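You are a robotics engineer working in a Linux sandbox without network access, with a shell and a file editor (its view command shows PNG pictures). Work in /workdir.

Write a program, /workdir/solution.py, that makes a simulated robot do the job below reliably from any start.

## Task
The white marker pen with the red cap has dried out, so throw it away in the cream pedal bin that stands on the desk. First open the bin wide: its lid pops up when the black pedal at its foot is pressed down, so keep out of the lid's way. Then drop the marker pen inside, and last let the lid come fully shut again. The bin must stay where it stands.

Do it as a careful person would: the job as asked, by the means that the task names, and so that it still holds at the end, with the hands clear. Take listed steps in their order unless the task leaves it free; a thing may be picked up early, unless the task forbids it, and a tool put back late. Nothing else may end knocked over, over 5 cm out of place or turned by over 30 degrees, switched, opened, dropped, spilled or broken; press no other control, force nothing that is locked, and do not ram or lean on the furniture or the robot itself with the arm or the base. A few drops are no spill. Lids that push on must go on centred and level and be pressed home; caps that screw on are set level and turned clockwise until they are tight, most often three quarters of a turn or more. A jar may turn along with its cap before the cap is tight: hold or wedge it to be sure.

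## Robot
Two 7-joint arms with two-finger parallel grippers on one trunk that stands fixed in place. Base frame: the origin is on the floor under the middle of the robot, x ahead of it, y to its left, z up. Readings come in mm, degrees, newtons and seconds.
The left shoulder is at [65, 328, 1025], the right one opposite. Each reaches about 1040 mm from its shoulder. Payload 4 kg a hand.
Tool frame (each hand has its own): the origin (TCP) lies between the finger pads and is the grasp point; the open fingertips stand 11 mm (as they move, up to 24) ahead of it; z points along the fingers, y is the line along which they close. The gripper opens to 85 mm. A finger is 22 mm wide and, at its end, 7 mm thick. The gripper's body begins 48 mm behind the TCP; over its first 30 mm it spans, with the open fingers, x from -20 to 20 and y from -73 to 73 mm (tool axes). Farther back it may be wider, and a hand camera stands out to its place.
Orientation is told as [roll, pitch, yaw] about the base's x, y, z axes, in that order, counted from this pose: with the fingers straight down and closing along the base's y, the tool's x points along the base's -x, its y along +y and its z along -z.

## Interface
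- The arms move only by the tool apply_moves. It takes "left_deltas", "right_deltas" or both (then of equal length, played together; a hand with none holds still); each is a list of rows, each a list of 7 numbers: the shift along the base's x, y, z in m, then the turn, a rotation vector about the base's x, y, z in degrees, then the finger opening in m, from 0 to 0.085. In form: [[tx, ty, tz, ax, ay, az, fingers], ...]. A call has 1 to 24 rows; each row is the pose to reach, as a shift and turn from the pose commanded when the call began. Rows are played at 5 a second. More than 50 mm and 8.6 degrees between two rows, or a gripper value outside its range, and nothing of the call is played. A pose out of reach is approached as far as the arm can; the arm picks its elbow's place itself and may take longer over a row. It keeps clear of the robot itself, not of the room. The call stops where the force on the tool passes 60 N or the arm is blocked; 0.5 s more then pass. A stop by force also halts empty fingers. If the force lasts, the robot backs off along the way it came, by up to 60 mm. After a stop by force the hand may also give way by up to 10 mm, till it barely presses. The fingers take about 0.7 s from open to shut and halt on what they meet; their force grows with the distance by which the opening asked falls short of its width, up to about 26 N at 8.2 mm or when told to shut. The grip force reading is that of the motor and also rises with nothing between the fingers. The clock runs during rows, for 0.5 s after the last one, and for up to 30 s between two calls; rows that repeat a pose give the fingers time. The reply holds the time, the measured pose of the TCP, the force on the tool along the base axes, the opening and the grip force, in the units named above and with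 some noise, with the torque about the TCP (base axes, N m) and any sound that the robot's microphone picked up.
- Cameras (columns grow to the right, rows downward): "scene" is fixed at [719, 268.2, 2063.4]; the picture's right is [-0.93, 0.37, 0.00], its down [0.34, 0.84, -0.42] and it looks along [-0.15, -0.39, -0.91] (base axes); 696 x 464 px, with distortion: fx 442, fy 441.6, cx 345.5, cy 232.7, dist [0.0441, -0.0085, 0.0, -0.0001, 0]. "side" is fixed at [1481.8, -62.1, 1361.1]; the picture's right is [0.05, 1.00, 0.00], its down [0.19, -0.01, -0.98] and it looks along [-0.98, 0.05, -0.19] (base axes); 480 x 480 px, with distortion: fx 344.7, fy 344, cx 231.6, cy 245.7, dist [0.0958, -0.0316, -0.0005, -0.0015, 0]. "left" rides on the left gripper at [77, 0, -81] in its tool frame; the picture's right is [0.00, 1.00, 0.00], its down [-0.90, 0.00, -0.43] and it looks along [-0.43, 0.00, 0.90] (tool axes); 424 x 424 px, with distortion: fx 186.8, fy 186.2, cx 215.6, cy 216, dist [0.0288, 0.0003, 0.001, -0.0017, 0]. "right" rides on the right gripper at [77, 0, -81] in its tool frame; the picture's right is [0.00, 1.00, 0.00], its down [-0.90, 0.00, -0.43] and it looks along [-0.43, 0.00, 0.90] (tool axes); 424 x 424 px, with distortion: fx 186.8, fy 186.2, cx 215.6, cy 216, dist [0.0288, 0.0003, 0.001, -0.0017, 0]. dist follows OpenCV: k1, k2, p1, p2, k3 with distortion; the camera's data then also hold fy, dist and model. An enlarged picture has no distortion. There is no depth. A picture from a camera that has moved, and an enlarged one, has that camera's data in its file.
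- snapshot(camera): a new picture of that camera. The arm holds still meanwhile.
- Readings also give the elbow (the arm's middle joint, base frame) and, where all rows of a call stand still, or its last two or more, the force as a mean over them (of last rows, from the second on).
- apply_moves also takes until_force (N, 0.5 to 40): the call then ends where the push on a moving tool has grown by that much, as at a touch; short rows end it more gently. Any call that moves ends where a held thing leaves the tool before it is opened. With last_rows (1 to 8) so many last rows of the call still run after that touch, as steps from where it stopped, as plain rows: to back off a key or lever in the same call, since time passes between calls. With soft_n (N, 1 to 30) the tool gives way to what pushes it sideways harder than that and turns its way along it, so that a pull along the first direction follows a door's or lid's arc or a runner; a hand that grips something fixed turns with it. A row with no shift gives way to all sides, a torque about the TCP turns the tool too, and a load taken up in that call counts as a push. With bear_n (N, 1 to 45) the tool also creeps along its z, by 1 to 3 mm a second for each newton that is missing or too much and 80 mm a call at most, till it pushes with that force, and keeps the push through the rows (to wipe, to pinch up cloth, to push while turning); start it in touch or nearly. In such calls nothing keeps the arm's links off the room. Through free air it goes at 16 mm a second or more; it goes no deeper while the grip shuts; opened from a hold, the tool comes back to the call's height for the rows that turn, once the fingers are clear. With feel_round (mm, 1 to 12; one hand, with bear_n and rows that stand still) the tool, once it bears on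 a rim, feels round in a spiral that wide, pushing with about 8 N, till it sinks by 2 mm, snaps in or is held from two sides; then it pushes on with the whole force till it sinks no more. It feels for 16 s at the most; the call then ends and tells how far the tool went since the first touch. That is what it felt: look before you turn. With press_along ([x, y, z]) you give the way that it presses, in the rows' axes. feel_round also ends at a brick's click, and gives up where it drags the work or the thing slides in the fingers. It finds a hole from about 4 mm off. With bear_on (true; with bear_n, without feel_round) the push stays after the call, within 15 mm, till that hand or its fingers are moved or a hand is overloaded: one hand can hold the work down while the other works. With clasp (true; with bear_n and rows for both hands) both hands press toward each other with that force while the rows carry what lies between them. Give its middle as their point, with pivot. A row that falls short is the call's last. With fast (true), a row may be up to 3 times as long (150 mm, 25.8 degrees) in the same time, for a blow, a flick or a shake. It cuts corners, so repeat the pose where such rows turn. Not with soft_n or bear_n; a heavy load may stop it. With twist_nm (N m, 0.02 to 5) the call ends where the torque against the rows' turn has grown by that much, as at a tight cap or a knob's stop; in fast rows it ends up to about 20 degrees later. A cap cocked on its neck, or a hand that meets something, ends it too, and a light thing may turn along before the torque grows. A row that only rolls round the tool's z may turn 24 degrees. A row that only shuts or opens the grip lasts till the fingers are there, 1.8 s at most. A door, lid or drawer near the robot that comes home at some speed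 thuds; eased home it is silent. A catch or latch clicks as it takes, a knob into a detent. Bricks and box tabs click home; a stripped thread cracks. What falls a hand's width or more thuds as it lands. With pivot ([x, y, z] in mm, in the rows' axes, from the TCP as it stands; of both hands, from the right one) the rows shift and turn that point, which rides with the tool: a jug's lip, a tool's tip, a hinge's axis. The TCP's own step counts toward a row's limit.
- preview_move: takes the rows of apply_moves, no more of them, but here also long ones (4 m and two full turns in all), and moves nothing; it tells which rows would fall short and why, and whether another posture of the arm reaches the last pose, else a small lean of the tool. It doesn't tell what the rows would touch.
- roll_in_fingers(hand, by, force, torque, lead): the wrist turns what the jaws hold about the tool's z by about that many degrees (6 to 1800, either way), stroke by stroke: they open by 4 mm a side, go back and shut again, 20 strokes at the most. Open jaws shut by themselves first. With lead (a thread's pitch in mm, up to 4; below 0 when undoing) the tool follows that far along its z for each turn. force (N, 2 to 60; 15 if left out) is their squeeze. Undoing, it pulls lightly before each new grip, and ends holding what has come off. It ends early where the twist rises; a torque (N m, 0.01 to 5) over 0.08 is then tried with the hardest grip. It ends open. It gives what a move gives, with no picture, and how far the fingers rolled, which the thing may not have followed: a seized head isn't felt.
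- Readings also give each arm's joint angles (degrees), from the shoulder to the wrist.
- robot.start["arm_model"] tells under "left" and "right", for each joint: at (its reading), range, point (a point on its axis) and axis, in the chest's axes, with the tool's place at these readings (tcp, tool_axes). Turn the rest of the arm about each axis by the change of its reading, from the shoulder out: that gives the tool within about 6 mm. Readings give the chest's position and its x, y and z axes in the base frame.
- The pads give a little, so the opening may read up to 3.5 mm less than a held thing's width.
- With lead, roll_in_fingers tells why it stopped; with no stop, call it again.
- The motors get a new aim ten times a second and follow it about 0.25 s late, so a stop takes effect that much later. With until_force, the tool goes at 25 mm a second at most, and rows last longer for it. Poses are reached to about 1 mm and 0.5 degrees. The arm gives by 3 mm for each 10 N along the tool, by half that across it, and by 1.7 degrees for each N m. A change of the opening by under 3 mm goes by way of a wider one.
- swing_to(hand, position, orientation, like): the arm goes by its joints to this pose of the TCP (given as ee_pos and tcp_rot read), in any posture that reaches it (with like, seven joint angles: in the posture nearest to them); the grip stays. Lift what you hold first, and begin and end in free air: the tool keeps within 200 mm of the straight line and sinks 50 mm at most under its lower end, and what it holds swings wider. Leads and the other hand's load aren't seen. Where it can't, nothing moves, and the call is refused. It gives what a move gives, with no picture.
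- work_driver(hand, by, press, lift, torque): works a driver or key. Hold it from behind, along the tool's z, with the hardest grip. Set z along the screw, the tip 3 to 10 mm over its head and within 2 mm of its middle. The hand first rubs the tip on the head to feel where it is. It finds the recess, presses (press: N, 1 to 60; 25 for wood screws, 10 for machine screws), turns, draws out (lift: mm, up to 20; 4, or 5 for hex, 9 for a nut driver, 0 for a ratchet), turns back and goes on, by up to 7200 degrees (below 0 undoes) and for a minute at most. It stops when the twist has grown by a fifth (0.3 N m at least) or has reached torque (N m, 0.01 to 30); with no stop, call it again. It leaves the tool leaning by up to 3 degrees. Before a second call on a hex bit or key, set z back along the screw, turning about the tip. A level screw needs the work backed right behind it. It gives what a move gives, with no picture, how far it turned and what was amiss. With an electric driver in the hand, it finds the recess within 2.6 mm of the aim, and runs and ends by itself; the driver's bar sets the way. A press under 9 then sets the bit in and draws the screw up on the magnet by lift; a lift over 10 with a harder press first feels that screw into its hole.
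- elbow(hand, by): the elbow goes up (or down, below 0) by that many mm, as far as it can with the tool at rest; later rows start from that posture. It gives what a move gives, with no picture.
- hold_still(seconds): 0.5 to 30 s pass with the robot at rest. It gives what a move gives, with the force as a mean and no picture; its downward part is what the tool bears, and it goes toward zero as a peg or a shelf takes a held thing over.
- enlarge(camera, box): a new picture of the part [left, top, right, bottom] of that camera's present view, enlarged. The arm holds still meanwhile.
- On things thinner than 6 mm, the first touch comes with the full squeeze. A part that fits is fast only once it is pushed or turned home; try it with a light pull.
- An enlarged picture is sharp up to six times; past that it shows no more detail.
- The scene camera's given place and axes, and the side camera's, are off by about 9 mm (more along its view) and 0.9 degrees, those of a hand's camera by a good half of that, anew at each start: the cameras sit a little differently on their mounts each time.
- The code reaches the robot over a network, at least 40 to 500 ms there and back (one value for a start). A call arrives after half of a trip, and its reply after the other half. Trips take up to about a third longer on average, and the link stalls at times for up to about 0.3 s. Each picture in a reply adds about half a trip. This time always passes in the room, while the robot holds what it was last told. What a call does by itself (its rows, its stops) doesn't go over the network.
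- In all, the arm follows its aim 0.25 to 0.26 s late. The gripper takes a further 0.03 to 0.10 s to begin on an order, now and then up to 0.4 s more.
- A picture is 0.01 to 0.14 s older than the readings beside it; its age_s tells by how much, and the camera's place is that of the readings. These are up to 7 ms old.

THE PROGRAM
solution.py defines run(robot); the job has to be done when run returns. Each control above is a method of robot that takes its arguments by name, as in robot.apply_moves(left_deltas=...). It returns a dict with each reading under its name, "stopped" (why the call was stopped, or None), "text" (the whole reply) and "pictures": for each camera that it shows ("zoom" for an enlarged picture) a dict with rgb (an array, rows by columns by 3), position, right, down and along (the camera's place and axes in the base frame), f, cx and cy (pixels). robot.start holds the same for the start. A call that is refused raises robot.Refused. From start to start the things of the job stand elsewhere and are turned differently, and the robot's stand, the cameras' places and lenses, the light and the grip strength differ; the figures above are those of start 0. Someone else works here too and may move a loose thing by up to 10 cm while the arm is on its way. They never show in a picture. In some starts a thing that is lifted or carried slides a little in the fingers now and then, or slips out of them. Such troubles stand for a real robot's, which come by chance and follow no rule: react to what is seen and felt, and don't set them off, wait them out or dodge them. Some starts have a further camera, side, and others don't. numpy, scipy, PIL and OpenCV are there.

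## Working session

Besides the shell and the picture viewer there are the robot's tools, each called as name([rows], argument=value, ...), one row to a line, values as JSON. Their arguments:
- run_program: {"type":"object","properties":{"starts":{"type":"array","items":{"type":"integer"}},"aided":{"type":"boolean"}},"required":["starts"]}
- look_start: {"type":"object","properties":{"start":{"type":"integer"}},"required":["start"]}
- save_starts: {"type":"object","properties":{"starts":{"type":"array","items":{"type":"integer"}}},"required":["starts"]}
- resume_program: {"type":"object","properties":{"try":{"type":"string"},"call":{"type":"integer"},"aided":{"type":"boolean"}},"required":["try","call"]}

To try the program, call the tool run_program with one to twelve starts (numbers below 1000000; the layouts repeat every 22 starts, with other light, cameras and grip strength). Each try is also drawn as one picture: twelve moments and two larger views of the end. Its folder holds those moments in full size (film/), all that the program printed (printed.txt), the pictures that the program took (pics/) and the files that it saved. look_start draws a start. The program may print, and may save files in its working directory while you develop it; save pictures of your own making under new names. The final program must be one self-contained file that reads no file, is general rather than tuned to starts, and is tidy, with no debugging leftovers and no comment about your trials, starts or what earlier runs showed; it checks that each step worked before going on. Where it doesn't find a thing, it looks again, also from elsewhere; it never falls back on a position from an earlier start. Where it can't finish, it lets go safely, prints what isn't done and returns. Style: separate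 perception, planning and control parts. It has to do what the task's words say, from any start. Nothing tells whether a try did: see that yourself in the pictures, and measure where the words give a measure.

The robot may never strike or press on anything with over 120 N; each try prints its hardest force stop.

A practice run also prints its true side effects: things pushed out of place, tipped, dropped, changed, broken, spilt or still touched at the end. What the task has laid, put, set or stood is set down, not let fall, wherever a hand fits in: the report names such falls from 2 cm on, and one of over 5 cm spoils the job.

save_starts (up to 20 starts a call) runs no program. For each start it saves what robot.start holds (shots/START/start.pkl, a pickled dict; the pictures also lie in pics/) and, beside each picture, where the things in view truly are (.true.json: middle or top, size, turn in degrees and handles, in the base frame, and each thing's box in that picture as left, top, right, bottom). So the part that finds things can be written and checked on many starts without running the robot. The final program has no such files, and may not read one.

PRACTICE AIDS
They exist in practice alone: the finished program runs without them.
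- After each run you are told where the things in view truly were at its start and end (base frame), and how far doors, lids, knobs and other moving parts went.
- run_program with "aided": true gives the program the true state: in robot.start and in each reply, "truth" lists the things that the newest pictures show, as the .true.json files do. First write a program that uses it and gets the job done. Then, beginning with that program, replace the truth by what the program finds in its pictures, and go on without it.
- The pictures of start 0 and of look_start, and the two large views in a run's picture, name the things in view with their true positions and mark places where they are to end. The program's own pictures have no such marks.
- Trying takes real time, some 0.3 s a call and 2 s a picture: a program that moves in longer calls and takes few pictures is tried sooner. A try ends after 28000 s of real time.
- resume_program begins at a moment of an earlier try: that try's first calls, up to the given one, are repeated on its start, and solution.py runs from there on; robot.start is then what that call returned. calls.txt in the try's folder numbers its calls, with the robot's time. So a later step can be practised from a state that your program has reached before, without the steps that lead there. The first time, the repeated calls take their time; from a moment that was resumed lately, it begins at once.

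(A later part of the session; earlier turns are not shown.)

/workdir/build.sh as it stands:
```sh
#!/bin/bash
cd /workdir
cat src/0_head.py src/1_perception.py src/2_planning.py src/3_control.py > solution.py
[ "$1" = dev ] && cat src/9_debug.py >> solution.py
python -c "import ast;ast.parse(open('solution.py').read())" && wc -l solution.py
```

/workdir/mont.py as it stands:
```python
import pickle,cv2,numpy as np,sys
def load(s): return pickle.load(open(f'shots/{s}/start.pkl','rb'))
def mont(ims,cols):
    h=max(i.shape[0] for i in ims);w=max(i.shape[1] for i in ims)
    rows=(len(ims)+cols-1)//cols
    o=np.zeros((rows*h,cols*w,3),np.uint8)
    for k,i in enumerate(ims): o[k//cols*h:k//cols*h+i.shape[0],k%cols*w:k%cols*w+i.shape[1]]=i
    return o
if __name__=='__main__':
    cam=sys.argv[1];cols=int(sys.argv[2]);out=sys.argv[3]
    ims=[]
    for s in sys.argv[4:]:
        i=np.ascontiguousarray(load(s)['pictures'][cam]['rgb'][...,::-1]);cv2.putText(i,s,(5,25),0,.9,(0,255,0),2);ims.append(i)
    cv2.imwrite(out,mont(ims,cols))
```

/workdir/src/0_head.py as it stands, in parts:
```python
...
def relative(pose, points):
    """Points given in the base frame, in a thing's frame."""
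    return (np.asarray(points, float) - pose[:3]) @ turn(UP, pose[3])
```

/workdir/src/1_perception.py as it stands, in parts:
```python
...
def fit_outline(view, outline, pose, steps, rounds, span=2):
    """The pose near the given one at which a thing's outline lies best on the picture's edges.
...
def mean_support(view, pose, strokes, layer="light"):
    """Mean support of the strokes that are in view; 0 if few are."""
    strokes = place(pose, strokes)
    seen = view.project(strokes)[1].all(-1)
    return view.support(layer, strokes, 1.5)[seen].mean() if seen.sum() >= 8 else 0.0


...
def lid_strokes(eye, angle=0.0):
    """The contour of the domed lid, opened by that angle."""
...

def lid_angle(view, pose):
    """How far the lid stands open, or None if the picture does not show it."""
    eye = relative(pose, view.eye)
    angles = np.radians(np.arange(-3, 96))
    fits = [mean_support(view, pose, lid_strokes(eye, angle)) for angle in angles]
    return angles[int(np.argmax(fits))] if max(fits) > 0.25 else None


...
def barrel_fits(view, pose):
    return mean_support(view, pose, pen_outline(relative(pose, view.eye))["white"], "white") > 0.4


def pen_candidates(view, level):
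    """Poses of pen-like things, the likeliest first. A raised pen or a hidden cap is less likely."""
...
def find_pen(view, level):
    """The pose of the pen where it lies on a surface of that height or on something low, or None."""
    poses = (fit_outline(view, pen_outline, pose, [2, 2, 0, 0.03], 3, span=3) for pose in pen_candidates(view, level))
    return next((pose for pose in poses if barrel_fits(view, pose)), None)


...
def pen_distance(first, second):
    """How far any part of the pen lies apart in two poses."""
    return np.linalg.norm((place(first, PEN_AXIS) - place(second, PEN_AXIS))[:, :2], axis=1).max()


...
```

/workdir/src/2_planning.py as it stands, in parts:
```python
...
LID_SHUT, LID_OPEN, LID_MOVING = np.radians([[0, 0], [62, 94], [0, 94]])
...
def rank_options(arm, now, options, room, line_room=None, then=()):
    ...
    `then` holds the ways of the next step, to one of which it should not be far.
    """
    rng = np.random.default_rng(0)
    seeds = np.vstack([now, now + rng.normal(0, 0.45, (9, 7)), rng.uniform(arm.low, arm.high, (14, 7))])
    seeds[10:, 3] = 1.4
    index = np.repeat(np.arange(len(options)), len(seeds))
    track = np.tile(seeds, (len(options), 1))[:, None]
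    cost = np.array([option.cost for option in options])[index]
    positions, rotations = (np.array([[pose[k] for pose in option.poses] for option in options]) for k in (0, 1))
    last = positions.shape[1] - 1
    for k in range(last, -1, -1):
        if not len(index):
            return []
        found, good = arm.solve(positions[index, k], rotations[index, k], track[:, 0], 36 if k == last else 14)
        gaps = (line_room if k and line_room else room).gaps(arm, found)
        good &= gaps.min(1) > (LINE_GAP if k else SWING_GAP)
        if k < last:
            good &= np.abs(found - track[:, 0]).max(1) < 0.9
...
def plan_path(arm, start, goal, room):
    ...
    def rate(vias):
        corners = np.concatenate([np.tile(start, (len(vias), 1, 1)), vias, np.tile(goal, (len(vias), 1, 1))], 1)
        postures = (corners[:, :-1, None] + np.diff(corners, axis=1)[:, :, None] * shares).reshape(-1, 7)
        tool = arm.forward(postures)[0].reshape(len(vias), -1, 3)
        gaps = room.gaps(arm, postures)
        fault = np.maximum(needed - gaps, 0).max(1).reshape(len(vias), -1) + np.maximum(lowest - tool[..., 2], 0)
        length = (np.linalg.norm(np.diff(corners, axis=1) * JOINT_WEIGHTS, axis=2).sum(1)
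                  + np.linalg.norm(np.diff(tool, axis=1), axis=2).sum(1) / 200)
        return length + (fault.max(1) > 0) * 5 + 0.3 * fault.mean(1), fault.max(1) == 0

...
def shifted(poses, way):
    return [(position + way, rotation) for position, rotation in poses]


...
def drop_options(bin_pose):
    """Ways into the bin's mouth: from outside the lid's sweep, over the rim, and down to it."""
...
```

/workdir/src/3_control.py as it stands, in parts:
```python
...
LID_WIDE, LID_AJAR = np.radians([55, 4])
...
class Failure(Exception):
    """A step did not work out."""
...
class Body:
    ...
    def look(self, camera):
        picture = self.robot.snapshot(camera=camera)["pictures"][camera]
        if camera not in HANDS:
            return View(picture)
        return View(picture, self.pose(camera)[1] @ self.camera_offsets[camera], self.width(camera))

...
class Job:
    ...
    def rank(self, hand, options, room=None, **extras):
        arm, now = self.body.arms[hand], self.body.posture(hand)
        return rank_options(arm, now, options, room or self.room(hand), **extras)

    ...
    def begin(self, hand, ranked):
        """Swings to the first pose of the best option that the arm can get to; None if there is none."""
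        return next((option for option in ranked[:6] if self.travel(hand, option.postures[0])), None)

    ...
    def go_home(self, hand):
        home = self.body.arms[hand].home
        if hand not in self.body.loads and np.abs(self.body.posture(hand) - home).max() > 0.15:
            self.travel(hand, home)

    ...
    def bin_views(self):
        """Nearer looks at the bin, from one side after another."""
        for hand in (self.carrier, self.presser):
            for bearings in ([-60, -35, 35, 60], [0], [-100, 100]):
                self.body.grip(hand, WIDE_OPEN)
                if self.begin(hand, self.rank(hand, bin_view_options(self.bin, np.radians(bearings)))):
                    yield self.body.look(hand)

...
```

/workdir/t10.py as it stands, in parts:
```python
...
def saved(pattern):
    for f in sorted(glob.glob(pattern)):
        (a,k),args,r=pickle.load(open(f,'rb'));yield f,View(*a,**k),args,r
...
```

```bash
cd /workdir && cat src/3_control.py
```

```text
# --------------------------------------------------------------------------------------------------
# Control
# --------------------------------------------------------------------------------------------------

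TOUCH_FORCE = 3.0
HEIGHT_DOUBT = 22.0
PEDAL_HOLD_FORCE, PEDAL_FORCE_LIMIT = 15.0, 32.0
THINNEST_PEN, THICKEST_PEN = 13.0, 23.0
LID_WIDE, LID_AJAR = np.radians([55, 4])
ROUGH_DOUBT = 35.0
ATTEMPTS = 8


class Failure(Exception):
    """A step did not work out."""


class Slip(Failure):
    """The pen left the fingers before it was let go."""


class Body:
    """The robot's two arms, with their grippers, and its cameras."""

    def __init__(self, robot):
        self.robot = robot
        self.readings = robot.start
        self.arms = {hand: Arm(robot.start, hand) for hand in HANDS}
        self.openings = dict.fromkeys(HANDS, WIDE_OPEN)
        self.camera_offsets = dict.fromkeys(HANDS, np.zeros(3))
        self.loads = {}

    def pose(self, hand):
        rotation = Rotation.from_euler("xyz", self.readings[hand + "_tcp_rot"], degrees=True)
        return np.array(self.readings[hand + "_ee_pos"]), rotation.as_matrix() @ FINGERS_DOWN

    def height(self, hand):
        return self.readings[hand + "_ee_pos"][2]

    def posture(self, hand):
        return np.radians(self.readings[hand + "_joint angles"])

    def postures(self):
        return {hand: self.posture(hand) for hand in HANDS}

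    def width(self, hand):
        return self.readings[hand + "_width"]

    def push(self, hand):
        """How hard the hand presses down."""
        return self.readings[hand + "_contact_force"][2]

    def look(self, camera):
        picture = self.robot.snapshot(camera=camera)["pictures"][camera]
        if camera not in HANDS:
            return View(picture)
        return View(picture, self.pose(camera)[1] @ self.camera_offsets[camera], self.width(camera))

    def magnify(self, camera, box):
        return self.robot.enlarge(camera=camera, box=[int(edge) for edge in box])["pictures"]["zoom"]

    def calibrate_cameras(self):
        for hand in HANDS:
            self.grip(hand, 0.0)
            offset = camera_offset(self.magnify(hand, FINGER_BOX), *self.pose(hand))
            if offset is not None:
                self.camera_offsets[hand] = offset

    def _command(self, control, **arguments):
        """Runs a control and tells whether it ended at a touch. Any other stop is a failure."""
        try:
            self.readings = control(**arguments)
        except self.robot.Refused as refusal:
            raise Failure(f"a move was refused ({refusal})") from refusal
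        stop = self.readings["stopped"] or ""
        for hand in list(self.loads):
            if self.width(hand) < THINNEST_PEN or "left the tool" in stop:
                del self.loads[hand]
                self.readings = self.robot.apply_moves(**{hand + "_deltas": [[0.0] * 7] * 6})
                raise Slip("the pen slipped out of the fingers")
        if stop and "until_force" not in arguments:
            raise Failure(f"a move ended early ({stop})")
        return bool(stop)

    def shift(self, hand, way, spin=(0, 0, 0), step=25.0, rest=0, **limits):
        """Moves the tool by a way and a rotation vector, `step` mm a row, and rests for some rows."""
        count = int(np.clip(np.ceil(max(np.linalg.norm(way) / step, np.linalg.norm(spin) / 0.1)), 1, 24 - rest))
        shares = np.append(np.arange(1, count + 1) / count, np.ones(rest))
        rows = np.column_stack([np.outer(shares, way) / 1000, np.degrees(np.outer(shares, spin)),
                                np.full(len(shares), self.openings[hand] / 1000)])
        return self._command(self.robot.apply_moves, **{hand + "_deltas": rows.tolist()}, **limits)

    def line(self, hand, pose, **options):
        position, rotation = self.pose(hand)
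        spin = Rotation.from_matrix(pose[1] @ rotation.T).as_rotvec()
        touched = self.shift(hand, pose[0] - position, spin, **options)
        if not touched and np.linalg.norm(self.pose(hand)[0] - pose[0]) > 15:
            raise Failure(f"the {hand} hand fell short of its goal")
        return touched

    def touch_down(self, hand, pose):
        """Goes down to the pose, or a little lower, till the hand meets something; tells whether it did."""
        return self.line(hand, (pose[0] - HEIGHT_DOUBT * UP, pose[1]), step=2.5, until_force=TOUCH_FORCE)

    def grip(self, hand, opening):
        if opening != self.openings[hand]:
            self.openings[hand] = opening
            self.shift(hand, np.zeros(3), rest=2)

    def let_go(self, hand, opening):
        self.loads.pop(hand, None)
        self.grip(hand, opening)

    def swing(self, hand, path):
        """Goes by the joints through the postures of a path, in steps short enough to keep to it."""
        for start, goal in zip([self.posture(hand)] + path, path):
            count = int(np.ceil(np.abs(goal - start).max() / np.radians(40)))
            for posture in np.linspace(start, goal, count + 1)[1:]:
                position, rotation = self.arms[hand].pose(posture)
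                angles = Rotation.from_matrix(rotation @ FINGERS_DOWN).as_euler("xyz", degrees=True)
                self._command(self.robot.swing_to, hand=hand, position=position.tolist(),
                              orientation=angles.tolist(), like=np.degrees(posture).tolist())


class Job:
    """The steps of the job. Each checks that it worked, and raises Failure if it did not."""

    def __init__(self, body):
        self.body = body
        self.carrier, self.presser = HANDS
        self.bin = self.bin_from_above = self.pen = None
        self.doubt = ROUGH_DOUBT
        self.lid = LID_SHUT
        self.grasp = None
        self.drops, self.failed_grasps = [], []
        self.pedal_top = None           # the hand's height at its first touch, while it holds the pedal
        self.ways_out = {hand: [] for hand in HANDS}

    # Moving about

    def room(self, hand, **changes):
        body, (other,) = self.body, set(HANDS) - {hand}
        spots = [place(self.bin, PEDAL_MIDDLE)] + ([] if self.pen is None else [self.pen])
        other_arm = joined(body.arms[other], body.posture(other), body.openings[other], body.loads.get(other))
        room = Room(self.bin, body.openings[hand], body.loads.get(hand), self.lid, other_arm, spots, self.doubt)
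        return replace(room, **changes)

    def rank(self, hand, options, room=None, **extras):
        arm, now = self.body.arms[hand], self.body.posture(hand)
        return rank_options(arm, now, options, room or self.room(hand), **extras)

    def travel(self, hand, posture):
        """Swings to the posture if there is a clear way, and tells whether there was."""
        path = plan_path(self.body.arms[hand], self.body.posture(hand), posture, self.room(hand))
        if path:
            self.body.swing(hand, path)
        return bool(path)

    def begin(self, hand, ranked):
        """Swings to the first pose of the best option that the arm can get to; None if there is none."""
        return next((option for option in ranked[:6] if self.travel(hand, option.postures[0])), None)

    def note_way_out(self, hand):
        self.ways_out[hand].append(self.body.pose(hand))

    def advance(self, hand, pose, **options):
        self.note_way_out(hand)
        return self.body.line(hand, pose, **options)

    def withdraw(self, hand):
        while self.ways_out[hand]:
            self.body.line(hand, self.ways_out[hand][-1])
            self.ways_out[hand].pop()

    def go_home(self, hand):
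        home = self.body.arms[hand].home
        if hand not in self.body.loads and np.abs(self.body.posture(hand) - home).max() > 0.15:
            self.travel(hand, home)

    def park(self):
        """Takes the empty hands home. One that finds the other in its way goes after it."""
        for hand in (self.presser, self.carrier, self.presser):
            self.go_home(hand)

    # Finding things

    def overviews(self):
        """Looks at the whole desk: from above, and then by each hand's camera, raised and turned."""
        yield self.body.look("scene")
        for hand in HANDS:
            for pose in lookout_poses(self.body.pose(hand)):
                self.advance(hand, pose)
                yield self.body.look("scene")
                yield self.body.look(hand)
            self.withdraw(hand)

    def bin_views(self):
        """Nearer looks at the bin, from one side after another."""
        for hand in (self.carrier, self.presser):
            for bearings in ([-60, -35, 35, 60], [0], [-100, 100]):
                self.body.grip(hand, WIDE_OPEN)
                if self.begin(hand, self.rank(hand, bin_view_options(self.bin, np.radians(bearings)))):
                    yield self.body.look(hand)

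    def pen_views(self):
        """Ever more thorough looks for the pen, each with the bin's pose as that camera has it."""
        body = self.body
        if self.pen is not None:
            yield body.look(self.carrier), self.bin
            if self.begin(self.carrier, self.rank(self.carrier, desk_view_options(self.pen[:3]))):
                yield body.look(self.carrier), self.bin
        self.park()
        scene = body.look("scene")
        yield scene, self.bin_from_above
        for corner in itertools.product((0, 0.25, 0.5), repeat=2):
            box = np.append(corner, np.add(corner, 0.5)) * np.tile(scene.size, 2)
            yield View(body.magnify("scene", box)), self.bin_from_above
        for ahead, aside in ((300, 0), (600, 0), (200, 220), (200, -220)):
            spot = place(self.bin, [ahead, aside, 0])
            for hand in (self.carrier, self.presser):
                if self.begin(hand, self.rank(hand, desk_view_options(spot))):
                    yield body.look(hand), self.bin
                    break

    def spot_bin(self):
        pose = next((pose for pose in map(find_bin, self.overviews()) if pose is not None), None)
        for hand in HANDS:
            self.withdraw(hand)
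        if pose is None:
            raise Failure("the bin is not to be seen")
        self.bin = self.bin_from_above = pose
        self.pen, self.doubt, self.lid = None, ROUGH_DOUBT, LID_SHUT

    def inspect_bin(self):
        self.carrier, self.presser = nearer_hand_first(self.body.arms, self.pen)
        for view in self.bin_views():
            pose, pedal_seen = measure_bin(view, self.bin) or (self.bin, False)
            self.pen[:3] += pose[:3] - self.bin[:3]
            self.bin = pose
            if pedal_seen:
                self.doubt = 0.0
                return
        raise Failure("the bin's pedal is not to be seen")

    def locate_pen(self):
        for view, bin_there in self.pen_views():
            pose = find_pen(view, bin_there[2])
            if pose is not None:
                self.pen = pose + np.append(self.bin[:3] - bin_there[:3], 0)
                return
        raise Failure("the pen is not to be seen")

    def share_out(self):
        roles = choose_roles(self.body.arms, self.body.postures(), self.bin, self.pen)
        if roles is None:
            raise Failure("the pen and the pedal are not both in reach")
        self.carrier, self.presser, self.drops = roles
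        self.go_home(self.presser)

    # Handling the pen

    def approach_pen(self):
        """Brings the open fingers just over the pen, which may be moved meanwhile; gives the grasp."""
        hand, body = self.carrier, self.body
        body.grip(hand, GRASP_OPENING)
        for _ in range(5):
            options = grasp_options(self.pen, self.failed_grasps)
            grasp = self.begin(hand, self.rank(hand, options, then=self.drops))
            if grasp is None:
                raise Failure("the arm finds no way to the pen")
            planned = self.pen
            self.locate_pen()
            if pen_distance(self.pen, planned) > 20 or np.linalg.norm(body.pose(hand)[0] - grasp.poses[0][0]) > 20:
                continue
            self.advance(hand, grasp_poses(self.pen, *grasp.choice)[1])
            pose = measure_pen(body.look(hand), self.pen)
            if pose is not None:
                self.pen = pose
                return replace(grasp, poses=grasp_poses(pose, *grasp.choice))
            self.withdraw(hand)
            self.locate_pen()
        raise Failure("the pen does not lie still")

    def fetch_pen(self):
        hand, body = self.carrier, self.body
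        self.grasp = self.approach_pen()
        position, rotation = self.grasp.poses[-1]
        self.failed_grasps.append(position)
        self.advance(hand, (position + 26 * UP, rotation))
        body.touch_down(hand, (position, rotation))
        if body.height(hand) > position[2] + 11:
            raise Failure("the fingers came down on something")
        body.shift(hand, 1.5 * UP)
        body.grip(hand, 0.0)
        if not THINNEST_PEN < body.width(hand) < THICKEST_PEN:
            body.grip(hand, GRASP_OPENING)
            raise Failure("the fingers missed the pen")
        self.failed_grasps.pop()
        body.loads[hand] = pen_points(self.pen, body.pose(hand))
        way = way_from_under_pedal(self.bin, self.pen)
        if way.any():
            self.grasp.poses, self.ways_out[hand] = shifted(self.grasp.poses, way), shifted(self.ways_out[hand], way)
            body.shift(hand, way + 5 * UP, step=8.0)
        self.withdraw(hand)

    def put_pen_back(self):
        hand, body = self.carrier, self.body
        if not self.travel(hand, self.grasp.postures[0]):
            raise Failure("the arm finds no way to put the pen down")
        self.advance(hand, self.grasp.poses[1], until_force=TOUCH_FORCE)
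        self.note_way_out(hand)
        body.touch_down(hand, self.grasp.poses[2])
        body.let_go(hand, GRASP_OPENING)
        self.withdraw(hand)

    def reach_over_mouth(self):
        hand, body = self.carrier, self.body
        room = self.room(hand, opening=WIDE_OPEN)
        drop = self.begin(hand, self.rank(hand, drop_options(self.bin), room, line_room=replace(room, lid=LID_OPEN)))
        if drop is None:
            raise Failure("the arm finds no way to the bin's mouth")
        if not self.pedal_is_down():
            raise Failure("the pedal came up again")
        for pose in drop.poses[1:]:
            self.advance(hand, pose, step=35.0)

    def drop_pen(self):
        """Lets the pen go in the bin's mouth. One that slips on the way may be inside too, so it looks."""
        hand, body = self.carrier, self.body
        try:
            self.reach_over_mouth()
        except Slip as slip:
            print(f"Setback: {slip}.")
            self.withdraw(hand)
            self.reach_over_mouth()
        body.let_go(hand, WIDE_OPEN)
        inside = pen_in_bin(body.look(hand), self.bin)
        body.line(hand, self.ways_out[hand].pop())
        if not (pen_in_bin(body.look(hand), self.bin) or inside):
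            raise Failure("the pen is not to be seen in the bin")

    # Working the lid

    def approach_pedal(self):
        """Takes the pen out of the way and the other hand over the pedal; gives the pose that touches it."""
        body, presser, carrier = self.body, self.presser, self.carrier
        body.grip(presser, 0.0)
        plan = plan_press_and_drop(body.arms[presser], body.arms[carrier], body.postures(), self.bin,
                                   body.loads[carrier])
        if plan is None:
            raise Failure("the two arms find no room at the bin")
        press, self.drops = plan
        room = self.room(carrier, lid=LID_MOVING, other_arm=joined(body.arms[presser], press.postures, 0.0))
        waits = self.rank(carrier, waiting_options(self.bin, body.pose(carrier)), room, then=self.drops)
        if not (self.begin(carrier, waits) and self.begin(presser, [press])):
            raise Failure("the arm finds no way to the pedal")
        pose = measure_pedal(body.look(presser), self.bin)
        if pose is None:
            raise Failure("the pedal is not where it was")
        return press_poses(pose, press.poses[0][1])[1]

    def pedal_is_down(self):
        sunk = self.pedal_top - self.body.height(self.presser)
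        return sunk > PEDAL_TRAVEL - 5 and self.body.push(self.presser) > PEDAL_HOLD_FORCE / 2

    def open_lid(self):
        hand, body = self.presser, self.body
        position, rotation = self.approach_pedal()
        if self.advance(hand, (position + HEIGHT_DOUBT * UP, rotation), until_force=2 * TOUCH_FORCE):
            raise Failure("the way to the pedal is blocked")
        self.note_way_out(hand)
        if not body.touch_down(hand, (position, rotation)):
            raise Failure("the fingers missed the pedal")
        self.pedal_top, self.lid = body.height(hand), LID_MOVING
        body.shift(hand, -(PEDAL_TRAVEL + 3) * UP, step=3.0, rest=3)
        for _ in range(10):
            before = body.height(hand)
            body.shift(hand, -3.0 * UP, rest=3)
            at_stop = before - body.height(hand) < 1
            if body.push(hand) > (PEDAL_HOLD_FORCE if at_stop else PEDAL_FORCE_LIMIT):
                break
        if not self.pedal_is_down():
            raise Failure("the pedal did not go all the way down")
        angle = lid_angle(body.look("scene"), self.bin_from_above)
        if angle is not None and angle < LID_WIDE:
            raise Failure("the lid did not open wide")

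    def release_lid(self):
        """Takes the pen's hand out of the lid's way, eases the pedal up, and leaves it."""
        hand, body = self.presser, self.body
        self.withdraw(self.carrier)
        if self.pedal_top is not None:
            for _ in range(15):
                depth = self.pedal_top - body.height(hand)
                if depth < -1.5:
                    break
                body.shift(hand, 6 * UP, step=2.0 if depth > 16 else 0.25)
            self.pedal_top = None
        self.withdraw(hand)

    def shut_lid(self):
        self.release_lid()
        for view in itertools.chain([self.body.look(self.carrier)], self.bin_views()):
            angle = lid_angle(view, self.bin)
            if angle is not None and angle < LID_AJAR:
                self.lid = LID_SHUT
                return
        raise Failure("the lid is not seen to be shut")

    # The whole of it

    def clear_away(self):
        """Leaves the bin alone, sets the pen down if it is still held, and takes the hands home."""
        self.release_lid()
        self.park()
        if self.body.loads:
            self.put_pen_back()
            self.park()

    def throw_pen_away(self):
        self.clear_away()
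        self.spot_bin()
        self.locate_pen()
        self.inspect_bin()
        self.share_out()
        self.fetch_pen()
        self.open_lid()
        self.drop_pen()


def persist(step, times):
    """Tries a step again after each failure, and tells whether it worked in the end."""
    for _ in range(times):
        try:
            step()
            return True
        except Failure as failure:
            print(f"Setback: {failure}.")
    return False


def run(robot):
    job = Job(Body(robot))
    persist(job.body.calibrate_cameras, 2)
    if not persist(job.throw_pen_away, ATTEMPTS):
        print("Not done: the pen is not seen to be in the bin.")
    elif not persist(job.shut_lid, 2):
        print("Not done: the pen is in the bin, but the lid is not seen to be shut.")
    else:
        print("Done: the pen is in the bin and the lid is shut.")
    if not persist(job.clear_away, 3):
        print("Not done: the hands could not be taken clear.")
```

```bash
cd /workdir && cat t21.py && cat t10.py | head -30 && cat t4.py && cat src/9_debug.py && ls runs | tail -20
```

```text
from t10 import *
A=np.radians(np.arange(-3,96));d=np.degrees(A)
def inside(v,pose,a):
    c=lid_strokes(relative(pose,v.eye),a)[:,0];m=c.mean(0);pts=np.vstack([m+(c-m)*k for k in(.3,.6,.85)])
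    l,seen=v.sample('light',place(pose,pts));return round(float(np.median(l[seen])),2) if seen.any() else None
R=[];S=[]
for f,v,args,r in saved('runs/01[0-9]*/p*_lid_angle.pkl'):
    eye=relative(args[0],v.eye);fits=np.array([mean_support(v,args[0],lid_strokes(eye,a)) for a in A])
    if v.opening is None: R.append((inside(v,args[0],1.19),inside(v,args[0],0.),inside(v,args[0],.3),round(fits[d>=55].max(),2),round(fits[d<55].max(),2)))
    elif not f.startswith(('runs/010','runs/011')): S.append((inside(v,args[0],0.),round(fits.max(),2)))
R=np.array(R,float);S=np.array(S,float);np.set_printoptions(precision=2)
print(np.nanmin(R,0),np.nanmedian(R,0),np.nanmax(R,0));print(S.min(0),np.median(S,0),S.max(0))
# re-evaluate saved perception calls with the current code
import sys,glob,pickle,numpy as np
exec(open('src/0_head.py').read()+open('src/1_perception.py').read())
np.set_printoptions(suppress=True,precision=1)
def saved(pattern):
    for f in sorted(glob.glob(pattern)):
        (a,k),args,r=pickle.load(open(f,'rb'));yield f,View(*a,**k),args,r
def deg(p): return None if p is None else np.append(p[:3],np.degrees(p[3]))
if __name__=='__main__':
    for f,v,args,r in saved('runs/*/p*_measure_pen.pkl'):
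        n=measure_pen(v,*args);pose=fit_outline(v,pen_outline,args[0],[3,3,5,.04],4,span=3);o=pen_outline(relative(pose,v.eye))
        print(f[5:22],deg(r),deg(n),[round(mean_support(v,pose,o[l],l),2) for l in o])
exec(open('src/0_head.py').read()+open('src/1_perception.py').read())
import json,glob,time,os,sys
from mont import *
def truth(s):
    T={}
    for f in glob.glob(f'shots/{s}/pics/*.true.json'):
        for t in json.load(open(f))['things']: T[t['name']]=t
    l=T['pedal bin lid'];d=np.array(l['handles'][0])-l['pivot'];yaw=np.arctan2(d[1],d[0])
    m=T['marker pen']
    return np.array([*(np.array(l['pivot'][:2])+125*heading(yaw)[:2]),750,yaw]),np.array([*m['centre'],np.radians(m['yaw'])])
def err(a,b):
    if a is None: return None
    d=a-b;d[3]=(np.degrees(d[3])+180)%360-180;return np.round(d,1)
if __name__=='__main__':
  np.set_printoptions(suppress=True)
  for s in map(int,sys.argv[1:]):
    st=load(s);B,P=truth(s);v=View(st['pictures']['scene']);t=time.time()
    b=find_bin(v);t1=time.time()
    if b is None: print(s,'NO BIN');continue
    p=find_pen(v,b[2])
    yaws=np.radians(np.arange(-180,180,2));e=pedal_evidence(v,b,yaws);far=np.abs((yaws-B[3]+np.pi)%(2*np.pi)-np.pi)>.4
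    print(s,err(b,B),'%.2f'%mean_support(v,b,lid_strokes(relative(b,v.eye))),'ev %.1f/%.1f'%(e[~far].max(),e[far].max()),err(p,P),p is not None and '%.2f'%pen_likeness(v,p[None])[0],'%.1fs %.1fs'%(t1-t,time.time()-t1))


import time as _time, pickle as _pickle
np.set_printoptions(suppress=True, precision=1, linewidth=200)
_S = {'truth': {}, 'n': 0}
def _fmt(v):
    if isinstance(v, np.ndarray) and v.shape == (4,): return str(np.append(v[:3], np.degrees(v[3])))
    if isinstance(v, tuple): return '(' + ', '.join(_fmt(x) for x in v) + ')'
    if isinstance(v, Option): return 'opt c%.1f q%s' % (v.cost, np.round(np.degrees(v.postures[0])).astype(int).tolist())
    if isinstance(v, list) and v and isinstance(v[0], Option): return '%d opts, %s' % (len(v), _fmt(v[0]))
    if isinstance(v, list) and v and isinstance(v[0], np.ndarray): return str(np.round(np.degrees(v)).astype(int).tolist())
    return str(v)
def _log(*a):
    with open('log.txt', 'a') as f: print(*a, file=f)
def _wrapf(name):
    f = globals()[name]
    def g(*a, **k):
        t = _time.process_time(); r = f(*a, **k)
        extra = ''
        if a and isinstance(a[0], View):
            _S['n'] += 1; v = a[0]; sl = v._slopes; ly = v.layers
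            _pickle.dump((getattr(v, '_args', None), a[1:], r), open('p%02d_%s.pkl' % (_S['n'], name), 'wb')); extra = ' #%d' % _S['n']
        _log('   %s%s -> %s [%.1fs]' % (name, extra, '%.1f deg' % np.degrees(r) if name == 'lid_angle' and r is not None else _fmt(r), _time.process_time() - t)); return r
    globals()[name] = g
for _n in ('find_bin measure_bin measure_pedal find_pen measure_pen lid_angle pen_in_bin camera_offset choose_roles plan_path plan_press_and_drop rank_options').split():
    if _n in globals(): _wrapf(_n)
_vi = View.__init__
def _vinit(self, *a, **k): _vi(self, *a, **k); self._args = (a, k)
View.__init__ = _vinit
def _wrapm(name):
    f = getattr(Job, name)
    def g(self, *a, **k):
        _log('##', name, [x for x in a if isinstance(x, str)], 't', self.body.readings['t'])
        try: return f(self, *a, **k)
        except Failure as e: _log('!! FAILURE in', name, e); raise
    setattr(Job, name, g)
for _n in [n for n in vars(Job) if not n.startswith('_') and n not in ('room', 'rank', 'travel', 'begin', 'advance', 'withdraw', 'pen_views', 'bin_views', 'overviews', 'note_way_out', 'pedal_is_down', 'go_home') and callable(getattr(Job, n))]: _wrapm(_n)
_cmd = Body._command
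def _command(self, control, **k):
    hand = k.get('hand') or ('left' if 'left_deltas' in k else 'right')
    try: return _cmd(self, control, **k)
    finally:
        r = self.readings; other, = set(HANDS) - {hand}
        tr = [(t['name'], t['now'] if 'now' in t else (t.get('centre'), t.get('yaw'))) for t in r.get('truth', []) if t['name'] in ('pedal bin lid', 'marker pen')]
        dq = ' dq %.0f' % np.abs(np.array(k['like']) - r[hand + '_joint angles']).max() if 'like' in k else ''
        _log('  t', r['t'], hand[0], 'swing' if 'hand' in k else 'line', r[hand + '_ee_pos'], 'F', r[hand + '_contact_force'], 'w', r[hand + '_width'], 'q', np.round(r[hand + '_joint angles']).astype(int).tolist(), dq, '| other z %.1f F %.1f' % (r[other + '_ee_pos'][2], r[other + '_contact_force'][2]), (r['stopped'] or '')[:110], [l for l in r['text'].split('\n') if 'heard' in l] or '', tr or '')
        _pickle.dump({a: b for a, b in r.items() if a not in ('pictures', 'text')}, open('states.pkl', 'ab'))
Body._command = _command
_FAKE_SLIP = False
if _FAKE_SLIP:
    _swing = Body.swing
    def _slipping(self, hand, path):
        _swing(self, hand, path)
        if hand in self.loads and not _S.get('slipped'):
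            rng = _S.setdefault('rng', np.random.default_rng(int(abs(self.robot.start['pictures']['scene']['position'][0]) * 10)))
            if self.height(hand) > 1050 or rng.random() < 0.3:
                _S['slipped'] = True; _log('## FAKE_SLIP at', self.pose(hand)[0], 't', self.readings['t'])
                way = rng.normal(0, 0.012, 3)
                self.robot.apply_moves(**{hand + '_deltas': [[*(way * k), 0, 0, 0, 0.035] for k in (1, 2, 2)]})
                self.shift(hand, np.zeros(3), rest=4)
    Body.swing = _slipping
013_start19
013_start20
013_start9
014_start0
014_start17
014_start18
015_start22
015_start23
015_start24
015_start25
015_start26
015_start27
015_start28
015_start29
015_start30
015_start31
015_start32
015_start33
016_start28
017_start29
```

```bash
cd /workdir && sed -i 's/pen_likeness(v,p\[None\])\[0\]/pen_likeness(v,p[None],PEN_CAP)[0]/' t4.py && nproc && cat > t22.py <<'EOF'
from t10 import *
A=np.radians(np.arange(-3,96));d=np.degrees(A)
def fits(v,pose):
    eye=relative(pose,v.eye);return np.array([mean_support(v,pose,lid_strokes(eye,a)) for a in A])
O=[];S=[];H=[]
for f,v,args,r in saved('runs/01[0-9]*/p*_lid_angle.pkl'):
    F=fits(v,args[0])
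    if v.opening is None: O.append((F[d>=55].max(),F[d<55].max()))
    elif not f.startswith(('runs/010','runs/011')): H.append((F[d<4].max(),F[d>=4].max()))
for f,v,args,r in saved('runs/01[0-9]*/p*_find_bin.pkl'):
    if r is None or v.opening is not None: continue
    F=fits(v,r);S.append((F[d>=55].max(),F[d<55].max()))
np.set_printoptions(precision=2)
for n,X in(('open',O),('shut scene',S),('shut hand',H)):
    X=np.array(X);q=X[:,0]/X[:,1];print(n,len(X),X.min(0),X.max(0),'ratio',np.sort(q)[:4],np.sort(q)[-4:])
EOF
python t22.py
```

```text
2
open 37 [ 0.36 -0.02] [0.76 0.56] ratio [-48.85 -48.05   1.18   1.19] [ 8.66  9.09 10.16 30.66]
shut scene 89 [-0.03  0.63] [0.2  0.85] ratio [-0.04 -0.04 -0.04 -0.04] [0.28 0.28 0.28 0.28]
shut hand 30 [0.58 0.24] [0.83 0.6 ] ratio [1.27 1.32 1.39 1.42] [2.66 2.78 3.05 3.29]
```

```bash
cd /workdir && (for a in "40 54" "55 69" "70 84" "85 99"; do OMP_NUM_THREADS=1 python t4.py $(seq $a) > /tmp/t4_${a// /_}.txt 2>&1 & done; wait; cat /tmp/t4_*.txt)
```

```text
40 [  2.6 -11.8  12.5  -0.1] 0.70 ev 25.0/12.0 [  2.4 -17.4  12.5  -0.6] 0.78 3.9s 2.2s
41 [-6.  5.  0.  0.] 0.79 ev 15.8/8.3 [-8.3  4.8  0.  -1. ] 0.74 3.8s 1.8s
42 [  7. -11.   5.   0.] 0.83 ev 22.0/7.6 [  8.8 -15.3   5.   -0.4] 0.78 3.6s 1.5s
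43 [ -8.  -21.    2.5   0. ] 0.80 ev 31.8/11.4 [ -4.7 -23.6   2.5  -0.7] 0.79 4.1s 1.6s
44 [ 8.  10.  -2.5  0. ] 0.83 ev 36.1/5.3 [ 7.  10.4 -2.5 -0. ] 0.78 4.0s 1.9s
45 [ 17.  -15.    2.5  -2. ] 0.83 ev 27.0/19.0 [ 20.8 -20.9   2.5  -0.4] 0.79 3.6s 1.4s
46 [  6.  -11.    7.5   0. ] 0.81 ev 25.7/7.9 [  3.  -12.3   7.5   1.1] 0.78 4.1s 1.2s
47 [ -9.  -3. -15.   0.] 0.65 ev 20.5/10.3 [-10.4  -3.  -15.    0. ] 0.73 3.7s 1.7s
48 [-12.   0.   0.   0.] 0.79 ev 34.5/10.4 [-11.    2.5   0.    0. ] 0.78 4.3s 1.2s
49 [ 4.  5.  0. -2.] 0.75 ev 25.5/10.3 [ 6.2  7.1  0.  -0.7] 0.79 3.7s 2.0s
50 [ 9.  17.   2.5  0. ] 0.83 ev 35.0/8.9 [ 9.2 12.6  2.5  0.4] 0.76 4.1s 1.4s
51 [-6. -3.  5. -2.] 0.81 ev 37.9/6.5 [-2.9 -2.9  5.  -0.6] 0.74 3.6s 1.3s
52 [25.  -7.  12.5  0. ] 0.84 ev 27.9/14.8 [ 27.8 -12.   12.5   0.4] 0.75 3.6s 1.6s
53 [-13. -19.   0.   0.] 0.80 ev 28.2/8.7 [-12.9 -20.8   0.   -1.6] 0.79 3.6s 1.3s
54 [  3.6 -20.7  -5.    0.1] 0.81 ev 38.5/12.4 [  6.1 -23.2  -5.   -1. ] 0.77 2.0s 0.6s
55 [ 1.  17.   7.5  0. ] 0.74 ev 33.1/7.4 [ 3.6 17.7  7.5 -0.3] 0.67 4.0s 2.6s
56 [-19.  -16.    7.5   0. ] 0.70 ev 27.4/13.2 [-14.9 -21.6   7.5  -1. ] 0.77 4.1s 2.5s
57 [ 19. -16.  -5.  -2.] 0.66 ev 28.1/11.1 [ 22.8 -18.6  -5.    0.1] 0.73 4.2s 2.1s
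58 [35.   7.3 12.5  0.1] 0.76 ev 32.3/11.9 [31.1  4.2 12.5  0.7] 0.77 3.8s 1.8s
59 [  2.   4. -25.   0.] 0.75 ev 39.4/6.1 [ -2.4   5.8 -25.    0. ] 0.74 4.0s 1.3s
60 [-12. -33.  -5.   2.] 0.79 ev 23.0/5.4 [-24.4 -36.4  -5.    1. ] 0.77 3.4s 1.4s
61 [-15.4  12.6   2.5  -1. ] 0.82 ev 35.4/5.3 [-11.2   7.    2.5  -1.1] 0.77 4.4s 1.6s
62 [-10.4  19.2  -5.   -0.1] 0.81 ev 29.2/11.2 [-11.   19.4  -5.   -1. ] 0.79 3.8s 1.8s
63 [12.  -3.   7.5 -2. ] 0.80 ev 24.9/5.1 [18.1 -3.7  7.5 -0.1] 0.72 3.5s 1.4s
64 [ -1.  -39.  -12.5  -2. ] 0.63 ev 31.6/19.9 [ -0.  -37.3 -12.5  -1.7] 0.71 3.7s 1.3s
65 [  0.  -21.  -12.5   0. ] 0.81 ev 40.6/13.5 [  3.2 -21.6 -12.5  -0.1] 0.75 4.1s 1.6s
66 [-4.  -3.  -7.5  0. ] 0.81 ev 35.1/10.7 [-6.4 -4.9 -7.5 -0.6] 0.71 3.9s 0.7s
67 [-1.  -8.   7.5  0. ] 0.83 ev 41.5/10.9 [-0.1 -8.9  7.5 -1.3] 0.75 3.0s 0.8s
68 [-13.   4. -15.   0.] 0.82 ev 29.0/14.1 [-17.7   6.7 -15.    0.9] 0.69 3.3s 0.8s
69 [3.  0.  2.5 0. ] 0.83 ev 26.2/6.4 [-0.8 -0.6  2.5  0.9] 0.76 2.8s 0.9s
70 [7.  1.  2.5 0. ] 0.78 ev 39.4/9.1 [9.3 0.1 2.5 0. ] 0.77 4.3s 0.8s
71 [-1. 19.  5.  0.] 0.81 ev 29.7/10.8 [-4.  21.   5.  -0.9] 0.77 3.7s 1.8s
72 [ 10.  -12.    2.5   0. ] 0.84 ev 38.0/12.3 [11.4 -7.1  2.5  0. ] 0.77 3.9s 1.7s
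73 [-9.  9. -5.  0.] 0.81 ev 35.4/11.8 [-7.1  7.9 -5.  -0.6] 0.75 3.8s 1.6s
74 [24. -2. -5. -2.] 0.83 ev 27.4/14.0 [30.4 -3.3 -5.  -0.4] 0.78 3.5s 2.0s
75 [-16. -24.   0.   0.] 0.80 ev 22.9/11.7 [-19.3 -31.2   0.   -1.4] 0.80 3.7s 1.3s
76 [ -8.4 -18.7  12.5   0.1] 0.86 ev 19.6/8.9 [-13.3 -23.9  12.5  -0.6] 0.78 4.1s 1.9s
77 [-1.  -9.   2.5  0. ] 0.84 ev 34.6/9.9 [  1.1 -11.5   2.5  -1.1] 0.73 3.8s 1.5s
78 [-12.   -1.    7.5   0. ] 0.80 ev 29.5/9.5 [-8.7 -2.8  7.5 -0.9] 0.78 3.7s 1.3s
79 [-3. -1. -5.  0.] 0.81 ev 20.5/10.4 [-4.8 -4.7 -5.   0.1] 0.75 3.1s 1.5s
80 [ -2.  -12.7  12.5   2.1] 0.80 ev 38.9/7.8 [-12.1 -10.1  12.5   1.1] 0.71 4.0s 1.0s
81 [-12.   20.    2.5   2. ] 0.62 ev 22.4/9.8 [-12.2  22.2   2.5  -0.9] 0.74 3.5s 2.5s
82 [ -5.   11.  -12.5   0. ] 0.81 ev 25.2/10.9 [ -7.4  15.  -12.5  -0.4] 0.78 3.9s 1.2s
83 [  8.6 -34.4   0.   -1. ] 0.78 ev 38.5/7.7 [ 10.8 -37.8   0.   -0.4] 0.75 3.9s 1.2s
84 [15.6  7.2  5.  -0.1] 0.82 ev 36.9/12.5 [17.   8.3  5.  -0.1] 0.79 2.9s 1.3s
85 [11. -8. -5.  0.] 0.78 ev 18.8/6.6 [  7.3 -13.   -5.   -0.4] 0.72 3.7s 1.7s
86 [ 1.  -1.   7.5  0. ] 0.83 ev 19.0/7.5 [ 0.1 -4.   7.5 -0.6] 0.79 3.9s 1.9s
87 [ 8.  17.   2.5  0. ] 0.84 ev 20.4/7.8 [12.6 19.9  2.5 -0.7] 0.80 3.4s 1.0s
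88 [ 10.   -6.  -12.5   0. ] 0.79 ev 37.9/6.6 [  8.8  -5.8 -12.5   0.7] 0.76 3.6s 1.7s
89 [  0. -15.   5.   0.] 0.78 ev 16.6/8.3 [ -5.9 -16.8   5.    0.4] 0.32 3.1s 1.4s
90 [ -5.  -13.   -7.5   2. ] 0.78 ev 29.1/8.7 [-12.5 -13.   -7.5   0.9] 0.74 4.1s 1.4s
91 [22.  4.  5.  0.] 0.81 ev 27.0/15.6 [27.8  6.8  5.   0. ] 0.78 3.3s 2.0s
92 [ -1.  -12.    7.5   0. ] 0.80 ev 33.8/8.6 [  1.6 -14.2   7.5   0.4] 0.78 4.0s 1.2s
93 [ -21.     9.     2.5 -100. ] 0.76 ev 13.1/15.3 [-25.3  12.5   2.5  -1.7] 0.79 3.3s 1.3s
94 [10.  2. -5.  0.] 0.84 ev 37.7/5.1 [ 7.9  3.6 -5.   0.4] 0.78 3.7s 1.5s
95 [-15.  -18.   -7.5   0. ] 0.80 ev 26.5/10.6 [-24.2 -19.8  -7.5   2.1] 0.47 3.9s 1.6s
96 [-5.  -5.  12.5  0. ] 0.79 ev 26.3/14.6 [-10.2  -3.9  12.5   0.9] 0.76 3.8s 1.3s
97 [-9.  6. 10.  0.] 0.79 ev 36.1/5.9 [-9.6  4.6 10.  -1. ] 0.79 3.7s 1.7s
98 [ 2.6 24.3  0.   0.1] 0.83 ev 25.5/11.2 [ 2.2 29.3  0.  -0.6] 0.77 3.8s 1.5s
99 [-11.   5.  15.   0.] 0.82 ev 25.4/7.0 [-15.7   2.   15.    0.1] 0.73 2.5s 0.7s
```

```bash
cd /workdir && python - <<'EOF'
import re
def sub(path, old, new):
    s=open(path).read(); assert s.count(old)==1,(path,old,s.count(old)); open(path,'w').write(s.replace(old,new))
P='src/1_perception.py';C='src/3_control.py'
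sub(P,'''def lid_angle(view, pose):
    """How far the lid stands open, or None if the picture does not show it."""
    eye = relative(pose, view.eye)
    angles = np.radians(np.arange(-3, 96))
    fits = [mean_support(view, pose, lid_strokes(eye, angle)) for angle in angles]
    return angles[int(np.argmax(fits))] if max(fits) > 0.25 else None
''','''def lid_fit(view, pose, lowest, highest):
    """How well the picture shows the lid at some angle in that range of degrees."""
    eye = relative(pose, view.eye)
    angles = np.radians(np.arange(lowest, highest))
    return max(mean_support(view, pose, lid_strokes(eye, angle)) for angle in angles)


def lid_is_shut(view, pose):
    return lid_fit(view, pose, -3, 4) > max(0.25, lid_fit(view, pose, 4, 96))


def lid_is_low(view, pose):
    """Whether the picture clearly shows the lid less than wide open."""
    return lid_fit(view, pose, -3, 55) > max(0.25, 1.7 * lid_fit(view, pose, 55, 96))
''')
sub(P,'''    poses = (fit_outline(view, pen_outline, pose, [2, 2, 0, 0.03], 3, span=3) for pose in pen_candidates(view, level))
    return next((pose for pose in poses if barrel_fits(view, pose)), None)
''','''    for guess in pen_candidates(view, level):
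        pose = fit_outline(view, pen_outline, guess, [2, 2, 0, 0.03], 3, span=3)
        if barrel_fits(view, pose):
            return pose
    return None
''')
sub(C,'''LID_WIDE, LID_AJAR = np.radians([55, 4])
''','')
sub(C,'''        angle = lid_angle(body.look("scene"), self.bin_from_above)
        if angle is not None and angle < LID_WIDE:
''','''        if lid_is_low(body.look("scene"), self.bin_from_above):
''')
sub(C,'''        for view in itertools.chain([self.body.look(self.carrier)], self.bin_views()):
            angle = lid_angle(view, self.bin)
            if angle is not None and angle < LID_AJAR:
                self.lid = LID_SHUT
                return
        raise Failure("the lid is not seen to be shut")
''','''        views = itertools.chain([self.body.look(self.carrier)], self.bin_views())
        if not any(lid_is_shut(view, self.bin) for view in views):
            raise Failure("the lid is not seen to be shut")
        self.lid = LID_SHUT
''')
sub(C,'''            if pedal_seen:
                self.doubt = 0.0
''','''            if pedal_seen:
                self.bin_from_above = np.append(self.bin_from_above[:3], pose[3])
                self.doubt = 0.0
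''')
sub(C,'''            if pen_distance(self.pen, planned) > 20 or np.linalg.norm(body.pose(hand)[0] - grasp.poses[0][0]) > 20:
                continue
''','''            hand_strayed = np.linalg.norm(body.pose(hand)[0] - grasp.poses[0][0]) > 20
            if hand_strayed or pen_distance(self.pen, planned) > 20:
                continue
''')
sub(C,'''            self.grasp.poses, self.ways_out[hand] = shifted(self.grasp.poses, way), shifted(self.ways_out[hand], way)
''','''            self.grasp.poses = shifted(self.grasp.poses, way)
            self.ways_out[hand] = shifted(self.ways_out[hand], way)
''')
sub(C,'''        drop = self.begin(hand, self.rank(hand, drop_options(self.bin), room, line_room=replace(room, lid=LID_OPEN)))
''','''        drops = self.rank(hand, drop_options(self.bin), room, line_room=replace(room, lid=LID_OPEN))
        drop = self.begin(hand, drops)
''')
sub(C,'''        for hand in (self.presser, self.carrier, self.presser):
            self.go_home(hand)
''','''        if self.bin is not None:
            for hand in (self.presser, self.carrier, self.presser):
                self.go_home(hand)
''')
sub('src/9_debug.py',"lid_angle pen_in_bin","lid_is_shut lid_is_low pen_in_bin")
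EOF
awk 'length>112{print FILENAME": "FNR": "length}' src/[0-3]*.py; ./build.sh dev; cat ev.py
```

```text
src/2_planning.py: 182: 113
src/2_planning.py: 219: 113
1340 solution.py
# compact evaluation of runs: ev.py dirs
import sys,re,os,pickle,glob,numpy as np
for d in sorted(sys.argv[1:],key=lambda x:(x.split('_')[0],int(re.sub(r'\D','',x.split('_')[1])))):
    if not os.path.exists(d+'/log.txt'): print(d,'no log',open(d+'/printed.txt').read());continue
    L=open(d+'/log.txt').read().split('\n');out=[];step='';lift=None
    for l in L:
        if l.startswith('##'):
            step=l.split()[1]
            if step=='open_lid': lift=float(l.split()[-1])
        m=re.match(r'   (\w+)( #\d+)? -> (.*) \[[0-9.]+s\]',l)
        if m:
            n,r=m[1],m[3]
            if n in('lid_angle','pen_in_bin'): out.append(r.replace(' deg','°').replace('True','T').replace('False','F'))
            elif r=='None' or 'False' in r or r=='[]': out.append(f'{n}{m[2] or ""}={r[-6:]}')
        if l.startswith('!!') and (not out or not out[-1].startswith('!')): out.append('!'+l[14:70])
        if l.startswith('  t '):
            t=float(l.split()[1])
            if 'thud' in l and step not in('drop_pen',) and not re.search(r'w 8\d\.\d .*thud',l): out.append(f'thud@{step}'+(f'(t+{t-lift:.0f} {re.search(r"[lr] [a-z]+ .[^]]*.",l)[0]})' if step!='release_lid' and lift else ''))
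            m=re.search(r'dq (\d+)',l)
            if m and int(m[1])>14 and 'stopped' not in l: out.append(f'dq{m[1]}@{t}')
            m=re.search(r'F \[([^]]*)\]',l);F=np.linalg.norm(eval(m[1]))
            if F>5 and step not in('open_lid','approach_pedal','release_lid'): out.append(f'F{F:.0f}@{step}{t}')
    print(d.split('/')[-1],' '.join(out),'|',open(d+'/printed.txt').read().strip().split('\n')[-1][:12])
```

View /workdir/shots/93/pics/000_scene.png

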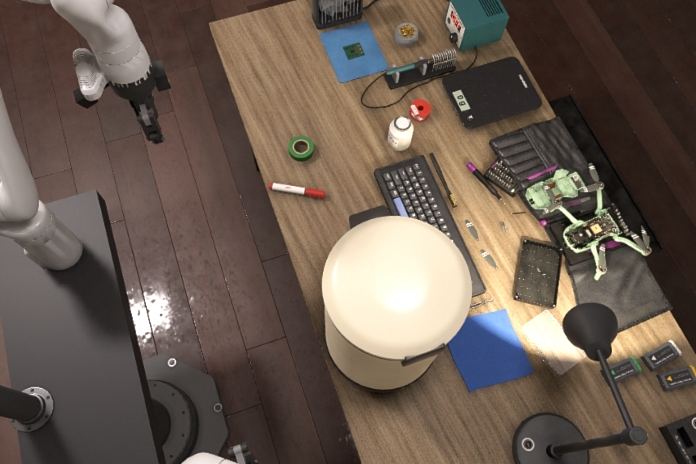

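```bash
cd /workdir && sed -i "s/if n in('lid_angle','pen_in_bin'): out.append(r/if n in('lid_is_low','lid_is_shut','pen_in_bin'): out.append(n[-4:]+':'+r/" ev.py && sed -n '182p;219p' src/2_planning.py && python - <<'EOF'
def sub(path, old, new):
    s=open(path).read(); assert s.count(old)==1,(path,old,s.count(old)); open(path,'w').write(s.replace(old,new))
L='src/2_planning.py'
sub(L,'''    positions, rotations = (np.array([[pose[k] for pose in option.poses] for option in options]) for k in (0, 1))
''','''    positions = np.array([[position for position, _ in option.poses] for option in options])
    rotations = np.array([[rotation for _, rotation in option.poses] for option in options])
''')
sub(L,'''        fault = np.maximum(needed - gaps, 0).max(1).reshape(len(vias), -1) + np.maximum(lowest - tool[..., 2], 0)
''','''        fault = np.maximum(needed - gaps, 0).max(1).reshape(len(vias), -1)
        fault += np.maximum(lowest - tool[..., 2], 0)
''')
EOF
./build.sh dev
```

```text
    positions, rotations = (np.array([[pose[k] for pose in option.poses] for option in options]) for k in (0, 1))
        fault = np.maximum(needed - gaps, 0).max(1).reshape(len(vias), -1) + np.maximum(lowest - tool[..., 2], 0)
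1342 solution.py
```

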